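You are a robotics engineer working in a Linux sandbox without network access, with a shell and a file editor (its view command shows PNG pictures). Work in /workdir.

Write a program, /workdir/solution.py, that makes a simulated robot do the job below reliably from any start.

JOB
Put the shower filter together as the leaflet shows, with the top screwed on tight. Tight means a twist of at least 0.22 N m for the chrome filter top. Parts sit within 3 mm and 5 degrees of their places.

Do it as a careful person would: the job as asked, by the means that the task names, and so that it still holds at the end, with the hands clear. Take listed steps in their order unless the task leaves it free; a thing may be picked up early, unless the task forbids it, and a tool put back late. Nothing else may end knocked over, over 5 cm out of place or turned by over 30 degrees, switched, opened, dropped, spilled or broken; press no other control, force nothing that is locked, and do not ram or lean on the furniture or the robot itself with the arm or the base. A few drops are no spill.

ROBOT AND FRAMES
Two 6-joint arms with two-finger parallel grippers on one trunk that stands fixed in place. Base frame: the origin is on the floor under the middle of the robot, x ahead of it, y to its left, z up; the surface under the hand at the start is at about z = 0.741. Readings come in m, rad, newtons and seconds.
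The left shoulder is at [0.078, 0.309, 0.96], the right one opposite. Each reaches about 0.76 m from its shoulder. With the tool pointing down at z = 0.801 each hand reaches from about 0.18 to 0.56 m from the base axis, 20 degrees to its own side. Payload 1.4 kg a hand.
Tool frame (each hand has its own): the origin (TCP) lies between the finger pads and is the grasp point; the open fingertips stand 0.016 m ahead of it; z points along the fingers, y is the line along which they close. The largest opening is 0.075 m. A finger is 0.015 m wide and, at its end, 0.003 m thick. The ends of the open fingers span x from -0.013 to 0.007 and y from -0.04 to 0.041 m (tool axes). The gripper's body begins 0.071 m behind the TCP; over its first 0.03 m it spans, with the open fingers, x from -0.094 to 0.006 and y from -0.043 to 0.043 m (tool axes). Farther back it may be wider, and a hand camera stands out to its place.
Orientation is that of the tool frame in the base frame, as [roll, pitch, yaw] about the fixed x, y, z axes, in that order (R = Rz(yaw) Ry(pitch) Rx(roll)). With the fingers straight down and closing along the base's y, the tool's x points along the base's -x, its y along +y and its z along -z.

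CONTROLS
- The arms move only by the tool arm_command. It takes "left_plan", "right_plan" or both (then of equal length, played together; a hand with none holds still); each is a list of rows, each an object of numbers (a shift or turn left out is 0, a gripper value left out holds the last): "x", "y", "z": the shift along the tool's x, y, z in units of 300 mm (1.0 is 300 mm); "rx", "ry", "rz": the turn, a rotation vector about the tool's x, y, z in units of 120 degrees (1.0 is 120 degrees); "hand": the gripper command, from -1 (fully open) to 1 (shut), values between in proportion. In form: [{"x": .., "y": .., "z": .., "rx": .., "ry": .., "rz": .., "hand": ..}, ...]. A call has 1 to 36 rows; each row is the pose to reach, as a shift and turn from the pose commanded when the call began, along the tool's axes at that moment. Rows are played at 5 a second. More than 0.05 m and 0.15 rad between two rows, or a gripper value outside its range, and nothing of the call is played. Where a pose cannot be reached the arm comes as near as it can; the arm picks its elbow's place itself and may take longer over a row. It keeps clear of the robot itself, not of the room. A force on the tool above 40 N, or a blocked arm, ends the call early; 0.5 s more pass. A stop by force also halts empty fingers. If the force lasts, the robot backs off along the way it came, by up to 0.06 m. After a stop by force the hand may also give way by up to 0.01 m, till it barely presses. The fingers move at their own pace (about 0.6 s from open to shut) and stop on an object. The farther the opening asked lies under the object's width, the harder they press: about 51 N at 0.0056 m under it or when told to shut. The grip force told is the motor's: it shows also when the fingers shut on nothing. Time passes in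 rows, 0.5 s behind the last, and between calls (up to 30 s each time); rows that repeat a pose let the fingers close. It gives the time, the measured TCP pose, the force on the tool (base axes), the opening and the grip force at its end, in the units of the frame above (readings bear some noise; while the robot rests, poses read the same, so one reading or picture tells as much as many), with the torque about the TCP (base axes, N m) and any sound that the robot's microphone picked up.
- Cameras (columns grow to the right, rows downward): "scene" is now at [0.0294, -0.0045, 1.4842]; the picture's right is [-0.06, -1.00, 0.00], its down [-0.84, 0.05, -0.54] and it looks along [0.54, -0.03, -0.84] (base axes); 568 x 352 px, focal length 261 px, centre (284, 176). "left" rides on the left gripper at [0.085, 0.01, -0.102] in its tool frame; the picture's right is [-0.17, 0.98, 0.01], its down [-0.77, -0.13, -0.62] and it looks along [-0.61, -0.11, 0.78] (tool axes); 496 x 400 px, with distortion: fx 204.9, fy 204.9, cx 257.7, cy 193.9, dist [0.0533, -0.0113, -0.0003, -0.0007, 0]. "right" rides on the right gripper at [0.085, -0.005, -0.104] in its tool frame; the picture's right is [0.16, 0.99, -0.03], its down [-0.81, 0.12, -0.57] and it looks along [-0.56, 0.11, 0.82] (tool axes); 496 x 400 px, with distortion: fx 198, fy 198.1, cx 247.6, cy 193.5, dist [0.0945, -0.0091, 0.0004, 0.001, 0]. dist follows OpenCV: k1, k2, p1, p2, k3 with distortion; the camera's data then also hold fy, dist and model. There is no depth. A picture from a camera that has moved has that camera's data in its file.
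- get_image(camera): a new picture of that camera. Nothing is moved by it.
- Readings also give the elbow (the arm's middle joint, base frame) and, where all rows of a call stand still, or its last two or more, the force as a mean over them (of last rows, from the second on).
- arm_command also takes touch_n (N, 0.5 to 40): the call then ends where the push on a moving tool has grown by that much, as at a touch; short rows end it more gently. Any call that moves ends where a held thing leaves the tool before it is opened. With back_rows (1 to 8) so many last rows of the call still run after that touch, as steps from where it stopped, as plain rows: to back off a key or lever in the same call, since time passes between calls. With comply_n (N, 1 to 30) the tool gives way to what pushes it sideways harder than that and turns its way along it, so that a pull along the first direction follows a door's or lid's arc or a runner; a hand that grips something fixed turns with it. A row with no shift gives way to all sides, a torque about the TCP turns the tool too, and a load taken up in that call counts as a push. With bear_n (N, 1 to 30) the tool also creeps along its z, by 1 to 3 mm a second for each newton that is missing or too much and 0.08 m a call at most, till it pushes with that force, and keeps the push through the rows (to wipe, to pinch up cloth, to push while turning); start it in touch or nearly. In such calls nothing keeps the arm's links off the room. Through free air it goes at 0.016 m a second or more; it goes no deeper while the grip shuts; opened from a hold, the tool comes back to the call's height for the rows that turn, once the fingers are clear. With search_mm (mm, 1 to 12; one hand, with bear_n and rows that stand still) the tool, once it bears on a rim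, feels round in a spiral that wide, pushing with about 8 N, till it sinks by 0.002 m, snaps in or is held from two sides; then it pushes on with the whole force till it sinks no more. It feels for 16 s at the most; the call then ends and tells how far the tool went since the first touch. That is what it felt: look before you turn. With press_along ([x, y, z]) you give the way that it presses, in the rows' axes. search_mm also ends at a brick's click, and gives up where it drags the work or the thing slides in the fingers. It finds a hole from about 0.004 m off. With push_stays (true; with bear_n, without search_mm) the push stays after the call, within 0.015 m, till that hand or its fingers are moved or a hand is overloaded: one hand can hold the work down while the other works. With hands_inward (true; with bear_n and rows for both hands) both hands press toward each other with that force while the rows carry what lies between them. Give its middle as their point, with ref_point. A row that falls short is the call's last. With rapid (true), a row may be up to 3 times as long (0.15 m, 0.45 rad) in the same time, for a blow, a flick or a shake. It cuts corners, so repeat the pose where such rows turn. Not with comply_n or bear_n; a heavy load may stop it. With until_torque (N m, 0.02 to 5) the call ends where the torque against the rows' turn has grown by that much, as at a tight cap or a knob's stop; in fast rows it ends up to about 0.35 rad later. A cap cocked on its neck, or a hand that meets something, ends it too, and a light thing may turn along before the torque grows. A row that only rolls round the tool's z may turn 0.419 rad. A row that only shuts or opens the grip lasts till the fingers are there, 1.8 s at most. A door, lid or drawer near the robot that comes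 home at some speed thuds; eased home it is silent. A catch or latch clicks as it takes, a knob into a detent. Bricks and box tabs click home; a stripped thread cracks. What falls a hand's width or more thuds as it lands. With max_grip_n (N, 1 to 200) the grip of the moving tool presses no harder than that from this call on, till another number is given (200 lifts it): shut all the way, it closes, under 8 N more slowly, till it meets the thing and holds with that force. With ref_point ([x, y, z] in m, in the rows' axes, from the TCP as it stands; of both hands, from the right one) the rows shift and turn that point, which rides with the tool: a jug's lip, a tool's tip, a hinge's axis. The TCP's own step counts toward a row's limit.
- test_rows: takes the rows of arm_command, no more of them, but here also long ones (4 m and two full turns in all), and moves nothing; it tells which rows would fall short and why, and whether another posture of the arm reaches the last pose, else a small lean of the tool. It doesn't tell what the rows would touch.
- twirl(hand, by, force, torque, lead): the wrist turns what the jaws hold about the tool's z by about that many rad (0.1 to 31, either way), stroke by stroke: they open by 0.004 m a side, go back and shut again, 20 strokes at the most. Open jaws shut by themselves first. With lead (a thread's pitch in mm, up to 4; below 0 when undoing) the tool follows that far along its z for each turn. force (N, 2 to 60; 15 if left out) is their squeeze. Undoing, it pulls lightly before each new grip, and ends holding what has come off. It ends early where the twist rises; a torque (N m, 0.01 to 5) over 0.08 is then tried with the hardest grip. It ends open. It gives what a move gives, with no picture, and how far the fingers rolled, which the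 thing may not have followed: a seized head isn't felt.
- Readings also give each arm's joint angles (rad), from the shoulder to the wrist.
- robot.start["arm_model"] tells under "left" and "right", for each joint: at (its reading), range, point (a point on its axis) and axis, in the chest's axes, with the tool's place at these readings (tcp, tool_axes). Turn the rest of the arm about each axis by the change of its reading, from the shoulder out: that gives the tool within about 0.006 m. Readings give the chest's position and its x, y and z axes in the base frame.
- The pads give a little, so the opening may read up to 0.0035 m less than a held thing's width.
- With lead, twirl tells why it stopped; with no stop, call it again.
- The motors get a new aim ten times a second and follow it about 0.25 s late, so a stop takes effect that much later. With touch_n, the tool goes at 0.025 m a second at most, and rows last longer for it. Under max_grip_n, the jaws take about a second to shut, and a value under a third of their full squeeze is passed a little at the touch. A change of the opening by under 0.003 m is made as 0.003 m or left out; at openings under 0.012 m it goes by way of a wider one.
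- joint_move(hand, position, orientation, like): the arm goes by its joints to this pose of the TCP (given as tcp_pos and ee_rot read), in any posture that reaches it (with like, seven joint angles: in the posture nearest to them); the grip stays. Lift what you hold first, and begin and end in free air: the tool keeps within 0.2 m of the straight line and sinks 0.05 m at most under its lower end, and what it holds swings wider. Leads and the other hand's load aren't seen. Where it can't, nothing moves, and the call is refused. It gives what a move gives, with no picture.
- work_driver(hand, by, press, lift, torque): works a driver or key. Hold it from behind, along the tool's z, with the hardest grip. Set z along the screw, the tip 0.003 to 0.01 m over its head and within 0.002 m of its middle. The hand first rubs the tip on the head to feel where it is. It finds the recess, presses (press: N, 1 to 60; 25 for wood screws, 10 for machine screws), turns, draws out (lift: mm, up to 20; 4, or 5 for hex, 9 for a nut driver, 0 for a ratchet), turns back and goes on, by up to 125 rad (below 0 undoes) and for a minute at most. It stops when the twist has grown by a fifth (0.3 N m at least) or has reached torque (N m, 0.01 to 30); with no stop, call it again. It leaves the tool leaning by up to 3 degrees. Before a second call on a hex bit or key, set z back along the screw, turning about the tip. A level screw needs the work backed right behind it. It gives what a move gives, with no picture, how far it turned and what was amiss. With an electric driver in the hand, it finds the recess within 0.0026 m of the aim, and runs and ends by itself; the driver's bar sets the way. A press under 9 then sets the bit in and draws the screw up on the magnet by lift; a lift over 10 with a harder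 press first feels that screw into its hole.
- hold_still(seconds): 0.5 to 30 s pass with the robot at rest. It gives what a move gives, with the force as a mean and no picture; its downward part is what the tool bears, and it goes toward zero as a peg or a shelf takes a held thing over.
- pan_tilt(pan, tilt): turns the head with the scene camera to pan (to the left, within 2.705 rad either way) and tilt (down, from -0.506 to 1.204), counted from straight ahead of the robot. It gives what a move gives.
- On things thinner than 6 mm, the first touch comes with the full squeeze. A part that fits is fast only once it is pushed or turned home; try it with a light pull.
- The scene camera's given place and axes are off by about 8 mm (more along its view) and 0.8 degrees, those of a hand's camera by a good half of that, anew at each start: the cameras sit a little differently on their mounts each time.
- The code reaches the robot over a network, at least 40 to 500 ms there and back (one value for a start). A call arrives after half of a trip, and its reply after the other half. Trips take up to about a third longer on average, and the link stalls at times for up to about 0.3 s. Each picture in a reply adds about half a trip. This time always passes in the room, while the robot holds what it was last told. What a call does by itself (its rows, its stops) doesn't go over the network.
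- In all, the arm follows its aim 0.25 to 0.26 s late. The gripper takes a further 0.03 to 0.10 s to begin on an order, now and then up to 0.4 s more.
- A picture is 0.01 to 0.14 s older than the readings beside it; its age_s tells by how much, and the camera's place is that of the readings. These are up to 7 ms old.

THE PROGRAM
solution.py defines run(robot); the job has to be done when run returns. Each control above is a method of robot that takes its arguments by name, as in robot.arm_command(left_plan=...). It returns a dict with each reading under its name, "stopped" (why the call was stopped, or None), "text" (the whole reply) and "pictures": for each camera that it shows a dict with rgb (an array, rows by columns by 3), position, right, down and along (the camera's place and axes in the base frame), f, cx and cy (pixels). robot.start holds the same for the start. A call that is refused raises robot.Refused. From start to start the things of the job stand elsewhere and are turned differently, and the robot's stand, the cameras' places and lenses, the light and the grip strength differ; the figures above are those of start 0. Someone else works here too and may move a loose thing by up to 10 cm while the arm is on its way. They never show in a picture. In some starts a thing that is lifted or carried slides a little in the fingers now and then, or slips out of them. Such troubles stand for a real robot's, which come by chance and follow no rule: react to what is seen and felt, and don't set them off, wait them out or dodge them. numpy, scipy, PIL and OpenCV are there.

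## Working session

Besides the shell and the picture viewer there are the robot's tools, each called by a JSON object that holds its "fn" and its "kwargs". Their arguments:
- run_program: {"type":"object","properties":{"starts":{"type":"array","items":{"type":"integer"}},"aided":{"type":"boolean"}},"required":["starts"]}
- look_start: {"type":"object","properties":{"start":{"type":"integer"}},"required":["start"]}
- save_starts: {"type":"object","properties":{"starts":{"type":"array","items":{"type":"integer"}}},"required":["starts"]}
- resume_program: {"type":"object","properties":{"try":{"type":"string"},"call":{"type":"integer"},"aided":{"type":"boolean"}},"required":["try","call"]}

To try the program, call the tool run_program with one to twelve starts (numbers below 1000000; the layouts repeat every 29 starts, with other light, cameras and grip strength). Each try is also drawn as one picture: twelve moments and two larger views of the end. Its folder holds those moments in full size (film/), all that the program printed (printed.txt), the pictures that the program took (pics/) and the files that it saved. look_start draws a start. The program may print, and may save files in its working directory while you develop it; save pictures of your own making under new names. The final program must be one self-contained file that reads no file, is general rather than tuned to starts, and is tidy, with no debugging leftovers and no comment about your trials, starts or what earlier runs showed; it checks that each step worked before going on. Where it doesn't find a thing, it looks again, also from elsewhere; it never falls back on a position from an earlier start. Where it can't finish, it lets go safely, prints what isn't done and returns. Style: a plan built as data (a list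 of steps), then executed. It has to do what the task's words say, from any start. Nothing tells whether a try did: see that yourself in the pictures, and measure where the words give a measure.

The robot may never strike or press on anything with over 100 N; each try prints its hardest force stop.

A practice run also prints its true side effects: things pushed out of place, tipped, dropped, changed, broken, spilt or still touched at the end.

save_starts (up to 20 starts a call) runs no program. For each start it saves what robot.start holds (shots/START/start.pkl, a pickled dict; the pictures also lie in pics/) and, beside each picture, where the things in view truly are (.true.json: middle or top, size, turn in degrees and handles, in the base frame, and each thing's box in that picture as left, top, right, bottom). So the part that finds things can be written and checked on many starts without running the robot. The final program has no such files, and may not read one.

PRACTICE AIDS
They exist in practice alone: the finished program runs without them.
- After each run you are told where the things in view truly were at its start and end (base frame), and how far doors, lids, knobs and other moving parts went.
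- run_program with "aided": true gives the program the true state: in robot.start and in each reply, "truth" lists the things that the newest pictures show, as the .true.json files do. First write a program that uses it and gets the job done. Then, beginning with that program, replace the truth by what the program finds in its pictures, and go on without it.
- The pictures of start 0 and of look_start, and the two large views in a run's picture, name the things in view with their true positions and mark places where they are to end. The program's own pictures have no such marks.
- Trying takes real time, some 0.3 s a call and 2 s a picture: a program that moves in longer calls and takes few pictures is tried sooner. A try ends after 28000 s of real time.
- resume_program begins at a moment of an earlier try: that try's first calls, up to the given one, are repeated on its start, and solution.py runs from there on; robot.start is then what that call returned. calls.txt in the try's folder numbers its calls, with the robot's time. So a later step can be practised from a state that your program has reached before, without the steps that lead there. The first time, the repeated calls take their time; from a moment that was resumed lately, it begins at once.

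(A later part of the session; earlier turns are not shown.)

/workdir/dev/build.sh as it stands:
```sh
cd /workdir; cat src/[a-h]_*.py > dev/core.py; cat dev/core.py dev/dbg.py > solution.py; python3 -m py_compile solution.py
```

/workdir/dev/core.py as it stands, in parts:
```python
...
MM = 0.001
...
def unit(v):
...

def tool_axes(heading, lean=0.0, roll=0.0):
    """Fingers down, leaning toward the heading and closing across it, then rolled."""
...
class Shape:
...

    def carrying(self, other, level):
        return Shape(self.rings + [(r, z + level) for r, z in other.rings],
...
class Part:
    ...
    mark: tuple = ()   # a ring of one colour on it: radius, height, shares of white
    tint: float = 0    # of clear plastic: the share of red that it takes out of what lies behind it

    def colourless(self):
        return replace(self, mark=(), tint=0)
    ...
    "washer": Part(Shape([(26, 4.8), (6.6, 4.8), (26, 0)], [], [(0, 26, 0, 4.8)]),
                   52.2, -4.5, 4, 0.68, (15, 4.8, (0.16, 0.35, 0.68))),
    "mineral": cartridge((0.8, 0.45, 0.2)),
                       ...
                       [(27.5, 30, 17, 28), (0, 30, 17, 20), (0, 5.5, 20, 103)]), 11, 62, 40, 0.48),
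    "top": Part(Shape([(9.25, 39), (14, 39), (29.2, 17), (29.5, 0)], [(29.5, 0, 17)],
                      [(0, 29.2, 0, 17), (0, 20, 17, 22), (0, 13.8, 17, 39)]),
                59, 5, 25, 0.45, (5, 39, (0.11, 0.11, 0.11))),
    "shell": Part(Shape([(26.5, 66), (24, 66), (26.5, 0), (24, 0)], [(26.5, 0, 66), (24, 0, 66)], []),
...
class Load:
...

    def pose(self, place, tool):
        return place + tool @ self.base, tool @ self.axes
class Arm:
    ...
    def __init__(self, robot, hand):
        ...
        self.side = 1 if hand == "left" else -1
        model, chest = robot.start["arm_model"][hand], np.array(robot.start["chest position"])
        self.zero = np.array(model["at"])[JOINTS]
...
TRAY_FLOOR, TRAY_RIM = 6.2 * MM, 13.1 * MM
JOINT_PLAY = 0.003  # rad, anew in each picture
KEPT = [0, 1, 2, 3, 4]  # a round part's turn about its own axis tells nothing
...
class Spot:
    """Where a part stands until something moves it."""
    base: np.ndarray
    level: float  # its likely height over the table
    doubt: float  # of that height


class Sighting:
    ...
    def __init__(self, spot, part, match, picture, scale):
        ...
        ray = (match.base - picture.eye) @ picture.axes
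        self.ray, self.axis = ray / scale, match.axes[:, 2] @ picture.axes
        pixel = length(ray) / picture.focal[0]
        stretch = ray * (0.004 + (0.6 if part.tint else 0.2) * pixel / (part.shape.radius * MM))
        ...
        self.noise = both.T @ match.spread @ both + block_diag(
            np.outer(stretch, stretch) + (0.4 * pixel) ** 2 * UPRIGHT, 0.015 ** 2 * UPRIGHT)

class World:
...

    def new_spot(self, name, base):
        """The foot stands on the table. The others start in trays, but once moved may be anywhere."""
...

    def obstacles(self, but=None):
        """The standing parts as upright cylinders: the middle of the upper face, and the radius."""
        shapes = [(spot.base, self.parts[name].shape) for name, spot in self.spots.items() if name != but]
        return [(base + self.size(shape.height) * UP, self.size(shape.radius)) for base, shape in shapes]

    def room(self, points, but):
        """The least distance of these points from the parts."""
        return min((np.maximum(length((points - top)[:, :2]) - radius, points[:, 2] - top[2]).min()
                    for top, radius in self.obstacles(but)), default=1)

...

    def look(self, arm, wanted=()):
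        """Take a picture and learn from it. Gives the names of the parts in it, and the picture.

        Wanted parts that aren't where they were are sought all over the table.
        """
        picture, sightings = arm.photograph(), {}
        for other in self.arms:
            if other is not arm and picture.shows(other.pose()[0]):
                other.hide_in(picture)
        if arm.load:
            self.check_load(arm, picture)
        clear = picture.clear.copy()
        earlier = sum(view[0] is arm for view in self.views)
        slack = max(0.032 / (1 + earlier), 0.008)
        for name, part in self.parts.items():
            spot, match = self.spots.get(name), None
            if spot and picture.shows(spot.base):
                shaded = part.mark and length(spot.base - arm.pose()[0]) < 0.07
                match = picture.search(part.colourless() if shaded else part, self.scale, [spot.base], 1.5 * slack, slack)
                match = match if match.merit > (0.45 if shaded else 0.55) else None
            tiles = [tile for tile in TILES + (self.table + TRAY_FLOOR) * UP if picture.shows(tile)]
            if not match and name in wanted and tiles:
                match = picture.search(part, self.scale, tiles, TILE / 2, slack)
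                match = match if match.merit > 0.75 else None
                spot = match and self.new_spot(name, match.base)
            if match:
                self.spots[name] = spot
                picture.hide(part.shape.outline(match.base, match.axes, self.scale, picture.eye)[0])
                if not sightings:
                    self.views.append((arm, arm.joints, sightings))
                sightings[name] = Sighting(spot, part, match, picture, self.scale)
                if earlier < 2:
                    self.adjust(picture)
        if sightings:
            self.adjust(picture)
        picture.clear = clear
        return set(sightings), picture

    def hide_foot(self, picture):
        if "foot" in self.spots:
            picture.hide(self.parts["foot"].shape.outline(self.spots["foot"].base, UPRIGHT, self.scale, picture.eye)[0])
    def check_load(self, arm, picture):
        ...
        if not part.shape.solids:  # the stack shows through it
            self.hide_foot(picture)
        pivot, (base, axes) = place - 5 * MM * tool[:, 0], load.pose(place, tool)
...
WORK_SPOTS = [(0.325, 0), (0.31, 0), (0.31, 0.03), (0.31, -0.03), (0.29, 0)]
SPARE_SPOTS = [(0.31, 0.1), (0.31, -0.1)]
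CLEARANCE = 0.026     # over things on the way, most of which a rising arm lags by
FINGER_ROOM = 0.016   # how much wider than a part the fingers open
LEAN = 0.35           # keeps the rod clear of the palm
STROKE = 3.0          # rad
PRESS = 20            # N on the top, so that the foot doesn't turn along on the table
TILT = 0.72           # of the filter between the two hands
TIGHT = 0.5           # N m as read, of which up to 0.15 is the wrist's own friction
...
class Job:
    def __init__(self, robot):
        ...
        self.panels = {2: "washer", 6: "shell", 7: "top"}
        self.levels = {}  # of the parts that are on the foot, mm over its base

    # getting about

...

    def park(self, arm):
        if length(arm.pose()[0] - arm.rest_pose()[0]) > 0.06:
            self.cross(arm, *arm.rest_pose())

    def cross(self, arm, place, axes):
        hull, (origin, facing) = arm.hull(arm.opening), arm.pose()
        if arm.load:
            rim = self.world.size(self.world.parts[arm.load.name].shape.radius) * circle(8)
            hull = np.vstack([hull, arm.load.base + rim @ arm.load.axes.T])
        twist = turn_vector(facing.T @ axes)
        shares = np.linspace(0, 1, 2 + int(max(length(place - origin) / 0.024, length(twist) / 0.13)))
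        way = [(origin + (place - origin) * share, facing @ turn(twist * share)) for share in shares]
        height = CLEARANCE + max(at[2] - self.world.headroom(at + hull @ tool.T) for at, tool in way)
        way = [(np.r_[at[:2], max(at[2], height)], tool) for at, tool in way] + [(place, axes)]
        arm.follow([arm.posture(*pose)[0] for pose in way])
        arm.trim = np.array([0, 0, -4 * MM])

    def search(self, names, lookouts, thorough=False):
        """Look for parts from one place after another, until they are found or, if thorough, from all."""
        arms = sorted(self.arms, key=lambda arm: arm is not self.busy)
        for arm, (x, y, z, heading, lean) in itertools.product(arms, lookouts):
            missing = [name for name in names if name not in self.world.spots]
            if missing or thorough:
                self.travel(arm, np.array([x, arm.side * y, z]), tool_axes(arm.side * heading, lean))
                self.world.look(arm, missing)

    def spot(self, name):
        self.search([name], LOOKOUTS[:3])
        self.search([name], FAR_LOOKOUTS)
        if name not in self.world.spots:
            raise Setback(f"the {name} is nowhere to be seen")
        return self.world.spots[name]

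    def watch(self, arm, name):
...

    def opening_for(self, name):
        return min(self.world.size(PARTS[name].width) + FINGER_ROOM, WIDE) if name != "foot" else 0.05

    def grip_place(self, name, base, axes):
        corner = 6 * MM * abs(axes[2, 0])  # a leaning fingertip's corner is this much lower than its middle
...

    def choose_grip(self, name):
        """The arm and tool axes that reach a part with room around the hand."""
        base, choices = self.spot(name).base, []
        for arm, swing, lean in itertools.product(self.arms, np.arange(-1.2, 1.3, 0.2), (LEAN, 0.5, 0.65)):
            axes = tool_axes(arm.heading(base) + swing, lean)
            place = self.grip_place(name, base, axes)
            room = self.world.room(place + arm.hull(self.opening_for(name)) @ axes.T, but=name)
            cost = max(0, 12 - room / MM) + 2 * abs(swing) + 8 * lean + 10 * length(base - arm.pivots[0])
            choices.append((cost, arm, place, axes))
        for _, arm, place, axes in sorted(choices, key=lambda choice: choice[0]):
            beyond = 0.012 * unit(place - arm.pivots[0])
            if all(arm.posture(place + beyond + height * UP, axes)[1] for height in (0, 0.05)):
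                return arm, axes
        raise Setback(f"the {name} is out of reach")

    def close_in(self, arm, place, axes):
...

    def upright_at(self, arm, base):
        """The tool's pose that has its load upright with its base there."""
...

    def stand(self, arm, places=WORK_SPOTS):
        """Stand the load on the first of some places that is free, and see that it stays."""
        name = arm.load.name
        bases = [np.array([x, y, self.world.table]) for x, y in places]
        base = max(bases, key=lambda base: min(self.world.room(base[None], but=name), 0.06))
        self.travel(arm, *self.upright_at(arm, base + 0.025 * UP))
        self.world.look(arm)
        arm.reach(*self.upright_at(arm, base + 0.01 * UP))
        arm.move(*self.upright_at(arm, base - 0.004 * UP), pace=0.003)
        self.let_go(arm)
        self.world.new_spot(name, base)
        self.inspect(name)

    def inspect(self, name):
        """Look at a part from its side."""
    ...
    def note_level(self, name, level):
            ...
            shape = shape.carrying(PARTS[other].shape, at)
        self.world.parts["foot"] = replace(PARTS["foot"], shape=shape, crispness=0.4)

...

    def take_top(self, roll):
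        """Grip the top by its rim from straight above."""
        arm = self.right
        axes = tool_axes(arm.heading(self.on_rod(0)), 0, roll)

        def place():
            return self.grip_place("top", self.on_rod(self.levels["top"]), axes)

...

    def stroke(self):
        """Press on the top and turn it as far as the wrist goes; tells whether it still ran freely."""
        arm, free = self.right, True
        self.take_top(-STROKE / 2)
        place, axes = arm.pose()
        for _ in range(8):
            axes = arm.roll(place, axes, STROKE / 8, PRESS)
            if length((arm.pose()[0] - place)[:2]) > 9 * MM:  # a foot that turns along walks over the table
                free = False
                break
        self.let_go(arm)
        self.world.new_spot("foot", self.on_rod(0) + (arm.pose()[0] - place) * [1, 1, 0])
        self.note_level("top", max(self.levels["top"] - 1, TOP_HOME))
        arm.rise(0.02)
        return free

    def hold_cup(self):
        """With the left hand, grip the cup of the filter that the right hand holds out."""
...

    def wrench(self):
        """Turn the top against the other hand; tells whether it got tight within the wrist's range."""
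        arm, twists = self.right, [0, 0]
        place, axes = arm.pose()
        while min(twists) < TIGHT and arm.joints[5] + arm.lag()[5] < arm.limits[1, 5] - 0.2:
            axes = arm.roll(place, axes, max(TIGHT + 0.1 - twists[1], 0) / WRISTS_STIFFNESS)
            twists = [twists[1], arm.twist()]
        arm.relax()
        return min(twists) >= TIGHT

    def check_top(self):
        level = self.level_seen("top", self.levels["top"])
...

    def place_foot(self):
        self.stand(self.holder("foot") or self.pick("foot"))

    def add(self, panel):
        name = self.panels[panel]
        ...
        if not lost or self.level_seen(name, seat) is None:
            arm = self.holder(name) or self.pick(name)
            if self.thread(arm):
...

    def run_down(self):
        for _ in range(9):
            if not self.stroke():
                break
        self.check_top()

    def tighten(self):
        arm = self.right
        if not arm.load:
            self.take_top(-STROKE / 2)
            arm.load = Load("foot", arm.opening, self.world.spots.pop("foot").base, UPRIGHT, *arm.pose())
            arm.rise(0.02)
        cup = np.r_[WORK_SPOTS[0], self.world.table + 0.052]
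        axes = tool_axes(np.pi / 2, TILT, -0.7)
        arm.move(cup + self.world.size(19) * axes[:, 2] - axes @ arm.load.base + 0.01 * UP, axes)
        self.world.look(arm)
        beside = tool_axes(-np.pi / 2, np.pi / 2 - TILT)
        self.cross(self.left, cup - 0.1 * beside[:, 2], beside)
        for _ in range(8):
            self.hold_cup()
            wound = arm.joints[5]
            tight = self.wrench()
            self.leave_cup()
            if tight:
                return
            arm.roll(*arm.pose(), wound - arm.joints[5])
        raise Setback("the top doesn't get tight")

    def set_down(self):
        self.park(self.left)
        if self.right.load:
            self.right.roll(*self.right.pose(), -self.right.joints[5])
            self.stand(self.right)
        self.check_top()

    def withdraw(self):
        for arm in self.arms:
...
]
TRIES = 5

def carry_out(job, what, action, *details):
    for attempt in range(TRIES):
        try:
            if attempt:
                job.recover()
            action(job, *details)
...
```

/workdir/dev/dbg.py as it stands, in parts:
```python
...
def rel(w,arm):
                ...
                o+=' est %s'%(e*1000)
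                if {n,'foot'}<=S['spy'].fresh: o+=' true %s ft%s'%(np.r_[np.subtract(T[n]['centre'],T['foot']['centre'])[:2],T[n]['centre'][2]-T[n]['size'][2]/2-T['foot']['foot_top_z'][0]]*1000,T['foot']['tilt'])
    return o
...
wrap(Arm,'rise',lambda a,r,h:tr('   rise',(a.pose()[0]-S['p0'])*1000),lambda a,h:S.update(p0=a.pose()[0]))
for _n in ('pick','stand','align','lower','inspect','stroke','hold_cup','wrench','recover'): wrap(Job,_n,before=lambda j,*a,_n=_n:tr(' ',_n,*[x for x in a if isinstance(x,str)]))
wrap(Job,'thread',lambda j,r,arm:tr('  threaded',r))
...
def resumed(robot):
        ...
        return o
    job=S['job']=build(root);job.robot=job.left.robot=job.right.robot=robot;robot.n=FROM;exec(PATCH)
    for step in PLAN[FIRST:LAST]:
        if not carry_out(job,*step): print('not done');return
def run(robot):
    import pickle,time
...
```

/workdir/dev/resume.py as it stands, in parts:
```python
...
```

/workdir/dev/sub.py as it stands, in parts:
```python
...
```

View /workdir/view/a.png

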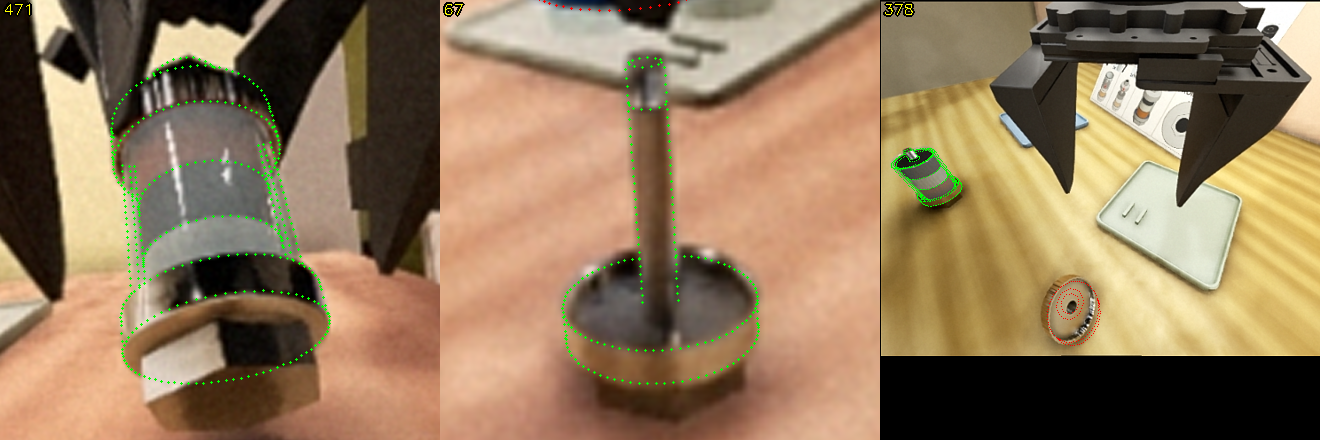

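```bash
cd /workdir && cp -r src /tmp/src_037 && cat > /tmp/e1.py <<'E'
exec(open('dev/sub.py').read())
sub('b','''    tint: float = 0    # of clear plastic: the share of red that it takes out of what lies behind it
''','''    tint: float = 0    # of clear plastic: the share of red that it takes out of what lies behind it
    lying: float = np.pi / 2  # its tilt once it has fallen over
''',
'''(15, 4.8, (0.16, 0.35, 0.68))),''','''(15, 4.8, (0.16, 0.35, 0.68)), lying=0),''',
'''[(9.25, 39), (14, 39), (29.2, 17), (29.5, 0)]''','''[(9.25, 39), (14, 39), (29.2, 17), (29.5, 0), (27.3, 0)]''',
'''(5, 39, (0.11, 0.11, 0.11))),''','''(5, 39, (0.2, 0.2, 0.2)), lying=2.23),''',
'''    def carrying(self''','''    def drop(self, tilt):
        """How far its lowest point is under its base at this tilt."""
        return max(r * np.sin(tilt) - z * np.cos(tilt) for r, z in self.rings + [(0, 0)])

    def carrying(self''')
sub('a','''def tool_axes(''','''def tilt_of(axes):
    return length(levelling(axes[:, 2]))


def tool_axes(''')
sub('f','''    """Where a part stands until something moves it."""
    base: np.ndarray
    level: float  # its likely height over the table
    doubt: float  # of that height
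''','''    """Where a part stands or lies until something moves it."""
    base: np.ndarray
    axes: np.ndarray
    level: float  # its likely height over the table
    doubt: float  # of that height

    @property
    def fallen(self):
        return tilt_of(self.axes) > 0
''',
'''        self.ray, self.axis = ray / scale, match.axes[:, 2] @ picture.axes
''','''        plumb, askew = (UP, 1) if spot.fallen else (match.axes[:, 2], 0.015)
        self.ray, self.axis = ray / scale, plumb @ picture.axes
''','0.015 ** 2 * UPRIGHT)','askew ** 2 * UPRIGHT)',
'self.hide_foot(picture)','self.hide(["foot"], picture)')
setdef('f','new_spot','''
    def new_spot(self, name, base, axes=UPRIGHT):
        """The foot stands on the table. The others start in trays, but once moved may be anywhere."""
        if tilt_of(axes) > 0.7:
            spot = Spot(base, axes, self.size(self.parts[name].shape.drop(tilt_of(axes))), 6 * MM)
        elif name != "foot" and any(name in sightings for _, _, sightings in self.views):
            spot = Spot(base, UPRIGHT, TRAY_FLOOR, 6 * MM)
        else:
            spot = Spot(base, UPRIGHT, {"foot": 0, "washer": TRAY_RIM}.get(name, TRAY_FLOOR), 0.5 * MM)
        self.spots[name] = spot
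''')
setdef('f','obstacles','''
    def obstacles(self, but=None):
        """The parts as upright cylinders: the middle of the upper face, and the radius."""
        for name, spot in self.spots.items():
            shape = self.parts[name].shape
            height, radius = (2 * shape.radius, shape.height + shape.radius / 2) if spot.fallen else (shape.height, shape.radius)
            if name != but:
                yield spot.base + self.size(height) * UP, self.size(radius)
''')
setdef('f','look','''
    def look(self, arm, wanted=()):
        """Take a picture and learn from it. Gives the names of the parts in it, and the picture.

        Wanted parts that aren't where they were are sought all over the table.
        """
        picture, sightings = arm.photograph(), {}
        for other in self.arms:
            if other is not arm and picture.shows(other.pose()[0]):
                other.hide_in(picture)
        if arm.load:
            self.check_load(arm, picture)
        clear = picture.clear.copy()
        earlier = sum(view[0] is arm for view in self.views)
        slack = max(0.032 / (1 + earlier), SLACK)
        for name, part in self.parts.items():
            match = self.track(name, picture, slack, arm)
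            if not match and name in wanted:
                match = self.scan(name, [picture], slack, 0.75)
            if match:
                picture.hide(part.shape.outline(match.base, match.axes, self.scale, picture.eye)[0])
                if not sightings:
                    self.views.append((arm, arm.joints, sightings))
                sightings[name] = Sighting(self.spots[name], part, match, picture, self.scale)
                if earlier < 2:
                    self.adjust(picture)
        if sightings:
            self.adjust(picture)
        picture.clear = clear
        return set(sightings), picture

    def track(self, name, picture, slack, arm):
        """The match of a part that is still where it was, or None."""
        part, spot = self.parts[name], self.spots.get(name)
        if not spot or not picture.shows(spot.base):
            return None
        enough = 0.35 if part.tint else 0.55
        if part.mark and length(spot.base - arm.pose()[0]) < 0.07:  # in the hand's shade
            part, enough = part.colourless(), 0.45
        match = picture.search(part, self.scale, [spot.base], 1.5 * slack, slack, [spot.axes])
        if spot.fallen and match.merit > enough:
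            spot.axes = match.axes
        return match if match.merit > enough else None

    def scan(self, name, pictures, slack, enough, tilts=(0,)):
        """Seek a part all over the table and note where it is; gives its match, or None."""
        part, best = self.parts[name], None
        for picture, tilt in itertools.product(pictures, tilts):
            height = self.table + TRAY_FLOOR + self.size(part.shape.drop(tilt))
            tiles = [tile for tile in TILES + height * UP if picture.shows(tile) and unit(picture.eye - tile)[2] > 0.4]
            stances = [turn(yaw * UP) @ turn([0, tilt, 0]) for yaw in (np.arange(0, 6.2, 0.2) if tilt else [0])]
            if tiles:
                match = picture.search(part, self.scale, tiles, TILE / 2, slack, stances)
                oddities = (match.shown < 0.75, abs(match.base[2] - height) > 0.015 + slack,
                            abs(tilt_of(match.axes) - tilt) > 0.1 * (1 + tilt) + 2 * slack,
                            self.room(match.base[None], but=name) < self.size(part.shape.radius) / 2)
                merit = match.merit * 0.7 ** sum(oddities)
                if merit > enough:
                    best, enough = match, merit
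        if best:
            self.new_spot(name, best.base, best.axes)
        return best

    def guess(self, name, pictures):
        """Take the likeliest match for a part that doesn't show plainly, as it is faint or has fallen over."""
        for picture in pictures:
            self.hide(self.spots, picture)
        return self.scan(name, pictures, SLACK, 0.45, {0, self.parts[name].lying})
''')
setdef('f','hide_foot','''
    def hide(self, names, picture):
        for name, spot in self.spots.items():
            if name in names and picture.shows(spot.base):
                picture.hide(self.parts[name].shape.outline(spot.base, spot.axes, self.scale, picture.eye)[0])
''')
sub('f','JOINT_PLAY = 0.003 ','SLACK = 0.008       # how far from its known place a part may show\nJOINT_PLAY = 0.003 ')

setdef('g','park','''
    def park(self, arm):
        if length(arm.pose()[0] - arm.rest_pose()[0]) > 0.06:
            try:
                self.cross(arm, *arm.rest_pose())
            except Setback:
                arm.reset()
''')
setdef('g','cross','''
    def cross(self, arm, place, axes):
        """Swing an arm to a pose, no higher than it takes to clear what stands on the way."""
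        hull, origin, goal = arm.hull(arm.opening), arm.pose()[0], arm.posture(place, axes)[0]
        if arm.load:
            rim = self.world.size(self.world.parts[arm.load.name].shape.radius) * circle(8)
            hull = np.vstack([hull, arm.load.base + rim @ arm.load.axes.T])
        steps = np.arange(2 + int(max(length(place - origin) / 0.022, abs(goal - arm.joints).max() / 0.13)))
        way = [arm.true_chain(joints)[:2] for joints in np.linspace(arm.joints, goal, len(steps))]
        needed = np.array([at[2] + CLEARANCE - self.world.headroom(at + hull @ tool.T) for at, tool in way])
        heights = (needed - 0.03 * (abs(steps - steps[:, None]) - 1).clip(0)).max(1).clip(min(origin[2], place[2]))
        arm.follow([arm.posture(np.r_[at[:2], z], tool)[0] for (at, tool), z in zip(way, heights)] + [goal])
        arm.trim = np.array([0, 0, -4 * MM])
''')
setdef('g','search','''
    def search(self, names, lookouts, thorough=False):
        """Look for parts from one place after another, until they are found or, if thorough, from all."""
        arms, pictures = sorted(self.arms, key=lambda arm: arm is not self.busy), []
        for arm, (x, y, z, heading, lean) in itertools.product(arms, lookouts):
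            missing = [name for name in names if name not in self.world.spots]
            if missing or thorough:
                self.travel(arm, np.array([x, arm.side * y, z]), tool_axes(arm.side * heading, lean))
                pictures.append(self.world.look(arm, missing)[1])
        return pictures
''')
setdef('g','spot','''
    def spot(self, name):
        pictures = self.search([name], LOOKOUTS[:3]) + self.search([name], FAR_LOOKOUTS)
        if name not in self.world.spots and not self.world.guess(name, pictures):
            raise Setback(f"the {name} is nowhere to be seen")
        return self.world.spots[name]
''')
E
python3 /tmp/e1.py; sh dev/build.sh; export OMP_NUM_THREADS=1 OPENBLAS_NUM_THREADS=1
cat > /tmp/t2.py <<'E'
exec(open('dev/core.py').read());exec(open('dev/off.py').read())
L,rb=load('runs/037_start13/log.pkl');a=Arm(rb,'right');shot(a,[l for l in L if l['cam']=='right'][0]);print(a.limits,a.pivots[0])
H=a.hull(0.06)
for lean in(0.6,0.7,0.8,0.9):
    print(lean,[round(1000*((H-FINGERTIPS)@tool_axes(0,lean,r).T)[:,2].min()) for r in(0,np.pi)])
for p in([.3,-.1],[.32,-.16],[.325,0],[.3,-.3],[.39,-.29],[.45,-.2],[.55,-.2],[.62,-.2],[.45,0.1]):
    for lean in(0.7,):
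      print(p,lean,' '.join(''.join('.#'[int(a.posture(np.r_[p,0.77],tool_axes(h,lean,r))[1])] for h in np.arange(-np.pi,np.pi,np.pi/8)) for r in(0,np.pi)))
E
python3 /tmp/t2.py
```

```text
[[-2.533 -1.486  0.285 -1.486  0.085 -2.009]
 [ 2.969  2.009  2.804  1.486  3.057  2.009]] [ 0.06  -0.3    0.919]
0.6 [-3, -3]
0.7 [-3, -4]
0.8 [-4, -13]
0.9 [-9, -25]
[0.3, -0.1] 0.7 ......#########. #...####....####
[0.32, -0.16] 0.7 .....#########.. #.######....####
[0.325, 0] 0.7 ......#########. ......##.....###
[0.3, -0.3] 0.7 ....###...###... ######.....#####
[0.39, -0.29] 0.7 ....#########... ..#####....####.
[0.45, -0.2] 0.7 .....#########.. ....###....###..
[0.55, -0.2] 0.7 .....########... .....##....##...
[0.62, -0.2] 0.7 ......######.... ...........#....
[0.45, 0.1] 0.7 .......#######.. .......#.....#..
```

```bash
cd /workdir && cat > /tmp/e2.py <<'E'
exec(open('dev/sub.py').read())
sub('g','SPARE_SPOTS = [(0.31, 0.1), (0.31, -0.1)]','SPARE_SPOTS = [(0.3, 0.16), (0.3, -0.16)]',
'LEAN = 0.35           # keeps the rod clear of the palm\n','LEANS = (0.35, 0.5, 0.65)  # of a grip, to keep the rod clear of the palm\n',
'TILT = 0.72 ','SNUG = 0.17           # N m as read, more than it takes to turn the top freely\nTILT = 0.72 ',
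'''        self.levels = {}  # of the parts that are on the foot, mm over its base
''','''        self.levels = {}  # of the parts that are on the foot, mm over its base
        self.setbacks = 0  # in the present step
''',
'replace(PARTS["foot"], shape=shape, crispness=0.4)','replace(PARTS["foot"], shape=shape, crispness=0.4, width=PARTS["shell"].width)')
setdef('g','opening_for','''
    def opening_for(self, name):
        return np.clip(self.world.size(self.world.parts[name].width) + FINGER_ROOM, 0.05, WIDE)
''')
setdef('g','grip_place','''
    def grip_place(self, name, axes):
        """Where the tool has to be to grip a part with these axes."""
        spot, level = self.world.spots[name], PARTS[name].fingertips
        if name == "washer" and spot.base[2] < self.world.table + TRAY_RIM - 3.5 * MM:
            level = -1  # it is off its ribs, so the fingertips have to graze what it lies on
        elif name != "washer" and self.setbacks > 1:
            level += 3  # clear of a tray's rim
        corner = 6 * abs(axes[2, 0])  # a leaning fingertip's corner is this much lower than its middle
        return spot.base + (level * spot.axes[:, 2] + (corner - 9 * spot.fallen) * UP) * MM - axes @ FINGERTIPS

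    def grips(self, arm, spot):
        """The tool's axes that suit a part, each with its cost; after a setback, others are favoured."""
        if spot.fallen:  # the more the fingers lean toward its base, the farther they can turn it up
            heading = np.arctan2(-spot.axes[1, 2], -spot.axes[0, 2])
            for less in (0, 0.25, 0.55, 0.85):
                yield 20 * less, tool_axes(heading, 0.85 - less)
                yield 20 * less + 2, tool_axes(heading + np.pi, less - 0.55)
        else:
            for swing, lean in itertools.product(np.arange(-1.2, 1.3, 0.2), LEANS):
                cost = 2 * abs(swing - 0.7 * np.sin(2 * self.setbacks)) + 8 * lean
                yield cost, tool_axes(arm.heading(spot.base) + swing, lean)
''')
setdef('g','choose_grip','''
    def choose_grip(self, name):
        """The arm and tool axes that reach a part with room around the hand."""
        spot, choices = self.spot(name), []
        for arm in self.arms:
            for cost, axes in self.grips(arm, spot):
                place = self.grip_place(name, axes)
                room = self.world.room(place + arm.hull(self.opening_for(name)) @ axes.T, but=name)
                choices.append((cost + max(0, 12 - room / MM) + 10 * length(place - arm.pivots[0]), arm, place, axes))
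        for _, arm, place, axes in sorted(choices, key=lambda choice: choice[0]):
            beyond = 0.012 * unit(place - arm.pivots[0])
            if all(arm.posture(place + beyond + height * UP, axes)[1] for height in (0, 0.05)):
                return arm, axes
        raise Setback(f"the {name} is out of reach")
''')
setdef('g','take','')
setdef('g','pick','''
    def lift(self, name):
        """Grip a part and lift it a little; gives the arm that has it."""
        arm, axes = self.choose_grip(name)
        part, fallen = self.world.parts[name], self.world.spots[name].fallen
        over = self.world.size(part.shape.radius + 9 if fallen else part.shape.height - part.fingertips) * UP
        self.travel(arm, self.grip_place(name, axes) + over + 0.035 * UP + 0.03 * unit(axes[:, 0] * [1, 1, 0]), axes)
        self.watch(arm, name)
        arm.reach(self.grip_place(name, axes) + over + 0.008 * UP, axes, 3 * MM, tries=2)
        self.watch(arm, name)
        arm.open(self.opening_for(name))
        self.close_in(arm, self.grip_place(name, axes), axes)
        self.watch(arm, name)
        self.grip(arm, part.width, part.squeeze)
        spot = self.world.spots.pop(name)
        load = arm.load = Load(name, arm.opening, spot.base, spot.axes, *arm.pose())
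        load.centre()
        if name == "washer":  # the rubber gives, which would make it seem farther off than it is
            picture, base = arm.photograph(), load.pose(*arm.pose())[0]
            match = picture.search(part, self.world.scale, [base], 3 * MM, 4 * MM)
            load.squash = np.clip(length(base - picture.eye) / length(match.base - picture.eye), 0.95, 1)
        arm.rise(0.02)
        self.world.look(arm)
        return arm

    def stand_up(self, name):
        """Put a part back on its base if it has fallen over."""
        if self.spot(name).fallen:
            arm = self.lift(name)
            self.stand(arm, WORK_SPOTS if name == "foot" else SPARE_SPOTS[::arm.side])

    def pick(self, name):
        """Gives the arm that holds this part upright."""
        arm = self.holder(name)
        if arm and self.righting(arm, arm.pose()[0])[1] > 0:
            self.stand(arm, SPARE_SPOTS[::arm.side])
        elif arm:
            return arm
        self.stand_up(name)
        return self.lift(name)
''')
setdef('g','upright_at','''
    def righting(self, arm, base):
        """The tool's axes that have its load upright, as nearly as the hand can lean; and the tilt that is left."""
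        axes = tool_axes(arm.heading(base), 0.15)
        change = levelling(axes @ arm.load.axes[:, 2])
        tilt = max(length(change) - 0.7, 0)
        return turn(change - tilt * unit(change)) @ axes, tilt

    def upright_at(self, arm, base):
        """The tool's pose that stands its load there."""
        axes, tilt = self.righting(arm, base)
        return base + self.world.size(PARTS[arm.load.name].shape.drop(tilt)) * UP - axes @ arm.load.base, axes
''')
sub('e','''    def pose(self, place, tool):''','''    def centre(self):
        """The closing pads bring it to their middle and square it up between them."""
        self.base[1] = JAW_MIDDLE[1]
        self.axes = turn(np.cross(self.axes[:, 2], unit(self.axes[:, 2] * [1, 0, 1]))) @ self.axes

    def pose(self, place, tool):''')
sub('g','''            return self.grip_place("top", self.on_rod(self.levels["top"]), axes)''','''            return self.on_rod(self.levels["top"] + PARTS["top"].fingertips) - axes @ FINGERTIPS''')
setdef('g','stroke','''
    def stroke(self):
        """Press on the top and turn it as far as the wrist goes; tells whether it still ran freely."""
        arm, twists, free = self.right, [0], True
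        self.take_top()
        place, axes = arm.pose()
        while free and len(twists) <= 8:
            axes = arm.roll(place, axes, STROKE / 8, PRESS)
            twists.append(arm.twist())
            walked = (arm.pose()[0] - place) * [1, 1, 0]  # as a foot does that turns along
            free = min(twists[-2:]) < SNUG and length(walked) < 12 * MM
        self.let_go(arm)
        self.world.new_spot("foot", self.on_rod(0) + walked)
        self.note_level("top", max(self.levels["top"] - 1, TOP_HOME))
        arm.rise(0.02)
        return free
''')
sub('g','def take_top(self, roll):','def take_top(self):','0, roll)\n\n        def place','0, -STROKE / 2)\n\n        def place',
'"""Grip the top by its rim from straight above."""','"""Grip the top by its rim from straight above, with the wrist wound back."""')
setdef('g','wrench','''
    def wrench(self):
        """Turn the top against the other hand; tells whether it got tight before the hands came near each other."""
        arm, twists = self.right, [0, 0]
        (place, axes), limit = arm.pose(), arm.joints[5] + 1.2
        while min(twists) < TIGHT and arm.joints[5] + arm.lag()[5] < limit:
            axes = arm.roll(place, axes, max(TIGHT + 0.1 - twists[1], 0) / WRISTS_STIFFNESS)
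            twists = [twists[1], arm.twist()]
        arm.relax()
        return min(twists) >= TIGHT
''')
setdef('g','check_top','''
    def thread_left(self):
        """How far the top is seen to be over the end of its thread, in mm."""
        self.note_level("top", self.level_seen("top", self.levels["top"]) or TOP_LOOSE)
        return self.levels["top"] - TOP_HOME
''')
setdef('g','place_foot','''
    def place_foot(self):
        self.stand(self.pick("foot"))
''')
sub('g','arm = self.holder(name) or self.pick(name)','arm = self.pick(name)')
setdef('g','run_down','''
    def run_down(self):
        stops = 0
        for _ in range(11):
            if not self.stroke():
                stops += 1
                if self.thread_left() <= 0.25 + 0.75 * stops:
                    return
        if self.thread_left() > 2.6:
            raise Setback("the top doesn't go down")
''')
setdef('g','tighten','''
    def tighten(self):
        arm = self.right
        if not arm.load:
            self.stand_up("foot")
            self.take_top()
            arm.load = Load("foot", arm.opening, self.world.spots.pop("foot").base, UPRIGHT, *arm.pose())
            arm.rise(0.02)
        cup = np.r_[WORK_SPOTS[0], self.world.table + 0.052]
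        axes = tool_axes(np.pi / 2, TILT, -0.7)
        arm.move(cup + self.world.size(19) * axes[:, 2] - axes @ arm.load.base + 0.01 * UP, axes)
        self.world.look(arm)
        beside = tool_axes(-np.pi / 2, np.pi / 2 - TILT)
        self.cross(self.left, cup - 0.1 * beside[:, 2], beside)
        self.hold_cup()
        tight = self.wrench()
        self.leave_cup()
        if not tight:
            with suppress(Setback):
                self.set_down()
            self.run_down()
            raise Setback("the top had farther to go")
''')
setdef('g','set_down','''
    def set_down(self):
        if self.right.load:
            self.stand(self.right)
        self.stand_up("foot")
        if self.thread_left() > 2.6:
            raise Setback("the top isn't all the way down")
''')
sub('h','TRIES = 5','TRIES = 8','''    for attempt in range(TRIES):
        try:
            if attempt:''','''    for attempt in range(TRIES):
        job.setbacks = attempt
        try:
            if attempt:''')
sub('dev/dbg.py',"('pick','stand',","('pick','lift','stand',")
E
python3 /tmp/e2.py; sh dev/build.sh; export OMP_NUM_THREADS=1 OPENBLAS_NUM_THREADS=1
cat > /tmp/t2.py <<'E'
exec(open('dev/core.py').read());exec(open('dev/off.py').read())
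L,rb=load('runs/037_start13/log.pkl');a=Arm(rb,'right');shot(a,[l for l in L if l['cam']=='right'][0])
for p in([.3,-.16],[.325,0],[.29,0]):
    print(p,[[int(a.posture(np.r_[p,z],tool_axes(a.heading(np.r_[p,z]),lean))[1]) for z in(.76,.8,.85,.9)] for lean in(-0.7,-0.55,0.85)])
E
python3 /tmp/t2.py; grep -A12 "STEP stand the filter" runs/037_start15/trace.txt | cut -c1-150
```

```text
[0.3, -0.16] [[1, 0, 0, 0], [1, 1, 1, 0], [0, 0, 0, 1]]
[0.325, 0] [[0, 0, 0, 0], [0, 0, 0, 0], [1, 1, 1, 1]]
[0.29, 0] [[0, 0, 0, 0], [0, 0, 0, 0], [1, 1, 1, 1]]
487 STEP stand the filter on the table clock 765 real 1662
489 q6 -0.14 lag 17 tq 0.05 [5.7 -1.6 -2.] [-2.1, -0.8, -0.8] 58.4
489 stand
491 look r sta111 s0.987 L[2.1 1.8 103.2] op58.4 t0.4/T1
492 reach [-0.5 -0.5 8.5] [-0.4 -0.4 3.3]
495 inspect foot
497 look r sta101 s0.987
497 inspect foot
499 look r sta104 s0.987
499 level top 86.0 seat 92.0 top[0. 0. 86.] t0 y110.0 foo[324. 5. 738.] t0 y-20.0
499 STEP take the hands away clock 785 real 1757
500 END was[1. 0. 20.] t0 y158.0 min[1. 0. 67.] t0 y-19.0 car[0. -1. 46.] t0 y-38.0 cot[0. 0. 24.] t0 y-42.0 foo[324. 5. 738.] t0 y-20.0 top[0. 0. 86.
```

```bash
cd /workdir && cat > /tmp/e3.py <<'E'
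exec(open('dev/sub.py').read())
sub('g','SPARE_SPOTS = [(0.3, 0.16), (0.3, -0.16)]','SPARE_SPOTS = [(0.3, 0.16), (0.325, 0.11), (0.3, -0.16)]',
'WORK_SPOTS if name == "foot" else SPARE_SPOTS[::arm.side]','WORK_SPOTS * (name == "foot") + SPARE_SPOTS','SPARE_SPOTS[::arm.side]','SPARE_SPOTS',
'''            arm = self.lift(name)
            self.stand(arm, WORK''','''            self.stand(self.lift(name), WORK''',
'''            rim = self.world.size(self.world.parts[arm.load.name].shape.radius) * circle(8)
            hull = np.vstack([hull, arm.load.base + rim @ arm.load.axes.T])
''','''            rings = np.vstack([r * circle(8) + z * UP for r, z in self.world.parts[arm.load.name].shape.rings + [(0, 0)]])
            hull = np.vstack([hull, arm.load.base + self.world.size(rings) @ arm.load.axes.T])
''')
setdef('g','pick','''
    def pick(self, name):
        """Gives an arm that has this part in a grip fit to hold it upright."""
        arm = self.holder(name)
        if arm and self.righting(arm, arm.pose()[0])[1] > 0:
            self.stand(arm, SPARE_SPOTS)
        if not self.holder(name):
            self.stand_up(name)
        return self.holder(name) or self.lift(name)
''')
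setdef('g','stand','''
    def stand(self, arm, places=WORK_SPOTS):
        """Stand the load on the first of some places that is free and in reach, and see that it stays."""
        name = arm.load.name
        base = max((np.array([x, arm.side * y, self.world.table]) for x, y in places), key=lambda base: (
            arm.posture(*self.upright_at(arm, base))[1], min(self.world.room(base[None], but=name), 0.06)))
        self.travel(arm, *self.upright_at(arm, base + 0.025 * UP))
        self.world.look(arm)
        arm.reach(*self.upright_at(arm, base + 0.01 * UP))
        arm.move(*self.upright_at(arm, base - 0.004 * UP), pace=0.003)
        self.let_go(arm)
        self.world.new_spot(name, base)
        self.inspect(name)
''')
sub('dev/dbg.py',"robot.n=FROM;exec(PATCH)","""robot.n=FROM
    for x in made.values():
        if isinstance(x,Spot) and not hasattr(x,'axes'): x.axes=UPRIGHT
    job.world.parts=dict(PARTS);job.setbacks=0;S['states']={}
    if job.levels: job.note_level('washer',job.levels['washer'])
    exec(PATCH,{**globals(),'job':job})""")
E
python3 /tmp/e3.py; grep STEP runs/037_start11/trace.txt; export OMP_NUM_THREADS=1 OPENBLAS_NUM_THREADS=1; sh dev/build.sh
cat > dev/tfall.py <<'E'
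# tfall.py run name first last : fallen search offline
exec(open('dev/core.py').read());exec(open('dev/off.py').read())
L,rb=load('runs/'+sys.argv[1].replace('_','_start')+'/log.pkl');name=sys.argv[2]
if 'arm_model' not in rb.start: rb=load('runs/037_start13/log.pkl')[1]
A={h:Arm(rb,h) for h in('left','right')};w=World(tuple(A.values()))
for l in L:
    if l['cam']=='scene': continue
    a=A[l['cam']]
    if a.mount is None: shot(a,l)
    if not int(sys.argv[3])<=l['n']<=int(sys.argv[4]) or not l.get('fits'): continue
    p=shot(a,l);F=l['fits'];p.eye,p.axes,w.scale=F[-1]['eye'],F[-1]['cam'],F[-1]['scale'];w.table=l['T']['foot']['foot_top_z'][0]
    for f in F:
        if f['name']!=name and f['merit']>.5: cv2.fillConvexPoly(p.clear,cv2.convexHull(f['px'].round().astype(np.int32)),0)
    t=time.time();o=''
    for tilt in(0,PARTS[name].lying):
        m=w.scan(name,[p],SLACK,0.05,[tilt]);w.spots={}
        if m: o+=' | %d sh%d %s %s'%(m.merit*100,m.shown*100,m.base,m.axes[:,2].round(2))
    print(l['n'],l['cam'][0],'%.0fs'%(time.time()-t),o,flush=True)
print(L[-1]['T'][name])
E
python3 dev/tfall.py 037_11 top 374 398
```

```text
0 STEP get the arms ready clock 0 real 0
6 STEP read the leaflet clock 4 real 4
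8 STEP find the parts clock 6 real 7
70 STEP stand the foot where both hands reach it clock 173 real 217
98 STEP put in the washer clock 215 real 256
146 STEP put on the first cartridge clock 281 real 335
188 STEP put on the second cartridge clock 345 real 399
244 STEP put on the third cartridge clock 419 real 490
296 STEP put on the shell clock 489 real 587
353 STEP put on the top clock 571 real 707
488 STEP let go clock 890 real 998
490 STEP take the hands away clock 894 real 1000
374 r 33s  | 32 sh82 [ 0.377 -0.297  0.73 ] [ 0.   -0.03  1.  ] | 115 sh66 [0.543 0.011 0.781] [-0.06 -0.76 -0.65]
376 r 30s  | 47 sh77 [ 0.362 -0.273  0.769] [0.06 0.04 1.  ] | 118 sh100 [ 0.585 -0.178  0.774] [-0.2   0.76 -0.62]
378 r 33s  | 22 sh100 [ 0.382 -0.301  0.733] [-0.05  0.09  0.99] | 97 sh100 [ 0.383 -0.306  0.776] [-0.17  0.77 -0.62]
381 l 36s  | 23 sh100 [ 0.469 -0.18   0.736] [-0.04 -0.08  1.  ] | 78 sh100 [0.448 0.114 0.815] [-0.78 -0.03 -0.63]
383 l 44s  | 8 sh62 [ 0.556 -0.161  0.748] [-0.04 -0.02  1.  ] | 95 sh100 [0.564 0.198 0.784] [-0.1  -0.8  -0.59]
385 l 39s  | 10 sh48 [0.343 0.332 0.761] [-0.02 -0.04  1.  ] | 63 sh54 [0.326 0.039 0.786] [-0.22 -0.76 -0.62]
387 l 35s  | 20 sh74 [0.279 0.018 0.759] [ 0.02 -0.01  1.  ] | 121 sh100 [0.485 0.13  0.768] [-0.77  0.05 -0.63]
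389 l 29s  | 9 sh100 [0.461 0.098 0.732] [ 0.07 -0.1   0.99] | 107 sh100 [0.464 0.166 0.773] [-0.79  0.04 -0.61]
391 l 40s  | 23 sh83 [ 0.488 -0.156  0.741] [-0.01 -0.1   1.  ] | 82 sh100 [ 0.62  -0.169  0.799] [-0.78 -0.16 -0.6 ]
394 r 24s  | 31 sh74 [ 0.276 -0.029  0.766] [-0.02  0.04  1.  ] | 121 sh100 [0.477 0.105 0.773] [-0.8   0.06 -0.6 ]
396 r 30s  | 43 sh100 [ 0.357 -0.297  0.758] [0.05 0.06 1.  ] | 127 sh100 [ 0.502 -0.354  0.768] [-0.75 -0.19 -0.63]
398 r 28s  | 8 sh100 [ 0.676 -0.154  0.744] [0.13 0.06 0.99] | 87 sh62 [0.663 0.051 0.809] [-0.7   0.05 -0.71]
{'name': 'chrome filter top', 'centre': [0.39, -0.289, 0.768], 'size': [0.061, 0.061, 0.038], 'yaw': -162.0, 'tilt': 128, 'foot_top_z': [0.732, 0.803]}
```

```bash
cd /workdir && cat > /tmp/e4.py <<'E'
exec(open('dev/sub.py').read())
setdef('c','scores','''
    def scores(self, shape, base, axes, scale, shifts):
        """How well the outline lies along edges at each of the shifts."""
        points, tangents = shape.outline(base, axes, scale, self.eye, gap=4)
        x, y = self.normals(points, tangents)[1].T
        pattern = np.c_[x * x - y * y, 2 * x * y]
        if axes[2, 2] < 0.5:  # a lying part's rings can show edge-on, and would then suit any straight edge
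            pattern -= pattern.mean(0)
        pixels = self.project(points + shifts[:, None])
        along, clear = np.einsum("spk,pk->sp", sample(self.edges, pixels), pattern), sample(self.clear, pixels)
        return (along * clear).sum(1) / np.maximum(clear.sum(1), 0.7 * len(points))
''')
E
python3 /tmp/e4.py; export OMP_NUM_THREADS=1 OPENBLAS_NUM_THREADS=1; sh dev/build.sh; (python3 dev/tfall.py 037_11 top 374 385 > /tmp/o1 & python3 dev/tfall.py 037_11 top 386 398 > /tmp/o2; wait); cat /tmp/o1 /tmp/o2 | grep -v name | cut -d'|' -f1,3
```

```text
374 r 35s  | 59 sh100 [ 0.493 -0.234  0.788] [ 0.83  0.01 -0.56]
376 r 33s  | 65 sh70 [ 0.505 -0.237  0.767] [ 0.76  0.19 -0.62]
378 r 35s  | 96 sh100 [ 0.383 -0.306  0.776] [-0.17  0.77 -0.62]
381 l 35s  | 56 sh48 [0.309 0.028 0.795] [ 0.52 -0.58 -0.63]
383 l 40s  | 55 sh70 [0.593 0.24  0.77 ] [ 0.7   0.36 -0.61]
385 l 35s  | 59 sh54 [0.326 0.039 0.786] [-0.22 -0.76 -0.62]
387 l 34s  | 64 sh88 [ 0.483 -0.206  0.808] [ 0.48 -0.63 -0.61]
389 l 32s  | 59 sh64 [0.489 0.213 0.789] [ 0.67  0.32 -0.67]
391 l 44s  | 50 sh100 [0.612 0.185 0.771] [ 0.73  0.08 -0.68]
394 r 27s  | 61 sh57 [ 0.556 -0.013  0.782] [ 0.66  0.38 -0.65]
396 r 30s  | 97 sh100 [ 0.388 -0.306  0.768] [-0.23  0.76 -0.61]
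398 r 25s  | 56 sh100 [0.611 0.055 0.771] [ 0.62  0.51 -0.6 ]
```

```bash
cd /workdir && python3 - <<'E'
exec(open('dev/sub.py').read())
sub('f','oddities = (match.shown < 0.75,','oddities = (tilt > 0, match.shown < 0.75,')
E
python3 dev/resume.py 037_11 488 9; python3 -m py_compile solution.py; tail -3 runs/037_start11/calls.txt; sed -n '488,489p' runs/037_start11/calls.txt
```

```text
489 892.5 s arm_command
490 893.6 s arm_command
491 897.9 s arm_command
488 890.6 s get_image
489 892.5 s arm_command
```

{"fn": "resume_program", "kwargs": {"try": "037_start11", "call": 488, "aided": true}}

```text
start 11: the program ran to its end; ended at 1836 s after 254 calls; force stops 0; side effects: none; picture: runs/038_start11/film.png
truly, at the start (base frame, m): chrome filter foot middle [0.515, -0.092, 0.798], turned 48.0 degrees; blue sealing washer middle [0.547, -0.25, 0.761], turned -56.0 degrees; mineral cartridge middle [0.564, 0.169, 0.762], turned 81.0 degrees; cotton cartridge middle [0.604, 0.125, 0.762], turned 160.0 degrees; carbon cartridge middle [0.527, 0.078, 0.762], turned 165.0 degrees; clear filter shell middle [0.612, -0.228, 0.785], turned -143.0 degrees; chrome filter top middle [0.565, -0.326, 0.77], turned -142.0 degrees
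truly, at the end (base frame, m): chrome filter foot middle [0.325, -0.002, 0.798], turned 56.0 degrees; carbon cartridge middle [0.325, -0.001, 0.825], turned 145.0 degrees; clear filter shell middle [0.325, -0.001, 0.804], turned -103.0 degrees; chrome filter top middle [0.39, -0.289, 0.768], turned -162.0 degrees; green filter tray middle [0.601, -0.283, 0.752], turned -76.0 degrees; blue cartridge tray middle [0.593, 0.129, 0.752], turned -94.0 degrees
put on the top: the top is no longer where it was
put on the top: the top is no longer where it was
put on the top: the top is no longer where it was
put on the top: the top is no longer where it was
put on the top: the top is no longer where it was
put on the top: the top is no longer where it was
put on the top: the top is no longer where it was
put on the top: the top is no longer where it was
not done
```

```bash
cd /workdir && head -52 runs/038_start11/trace.txt | cut -c1-130; N=$(grep -m1 SETBACK runs/038_start11/trace.txt | cut -d' ' -f1); python3 dev/show.py c=2 s=600 038_11 $((N-2)) $N
```

```text
488 STEP put on the top clock 891 real 802
488 inspect foot
490 look r sta83 s1.015
490 level top None seat 92.0 top[65. -287. -13.] t128 y-162.0 foo[325. -2. 745.] t0 y56.0
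490 pick top
492 look r top35 s1.015
494 look r top41 s1.015
496 look r top34 s1.015
499 look l top17 s1.015
501 look l top8 s1.015
503 look l top11 s1.015
505 look l top18 s1.015
507 look l top8 s1.015
509 look l top26 s1.015
512 look r top32 s1.015
514 look r top35 s1.015
516 look r top8 s1.015
516 lift top
518 look r top24 top22 s1.015
518 SETBACK the top is no longer where it was top[65. -287. -13.] t128 y-162.0
518 recover
520 inspect foot
522 look r sta82 s1.015
522 level top None seat 92.0 top[65. -287. -13.] t128 y-162.0 foo[325. -2. 745.] t0 y56.0
522 pick top
524 look r top38 s1.015
526 look r top40 s1.015
528 look r top31 s1.015
531 look l top16 s1.015
533 look l top9 s1.015
535 look l top10 s1.015
537 look l top18 s1.015
539 look l top8 s1.015
541 look l top28 s1.015
544 look r top33 s1.014
546 look r top39 s1.014
548 look r top5 s1.014
548 lift top
550 look r top5 top23 s1.014
550 SETBACK the top is no longer where it was top[65. -287. -13.] t128 y-162.0
550 recover
552 inspect foot
554 look r sta86 s1.014
554 level top None seat 92.0 top[65. -287. -13.] t128 y-162.0 foo[325. -2. 745.] t0 y56.0
554 pick top
556 look r top30 s1.015
558 look r top34 s1.015
560 look r top24 s1.015
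563 look l top18 s1.014
565 look l top9 s1.014
567 look l top10 s1.014
569 look l top18 s1.014
```

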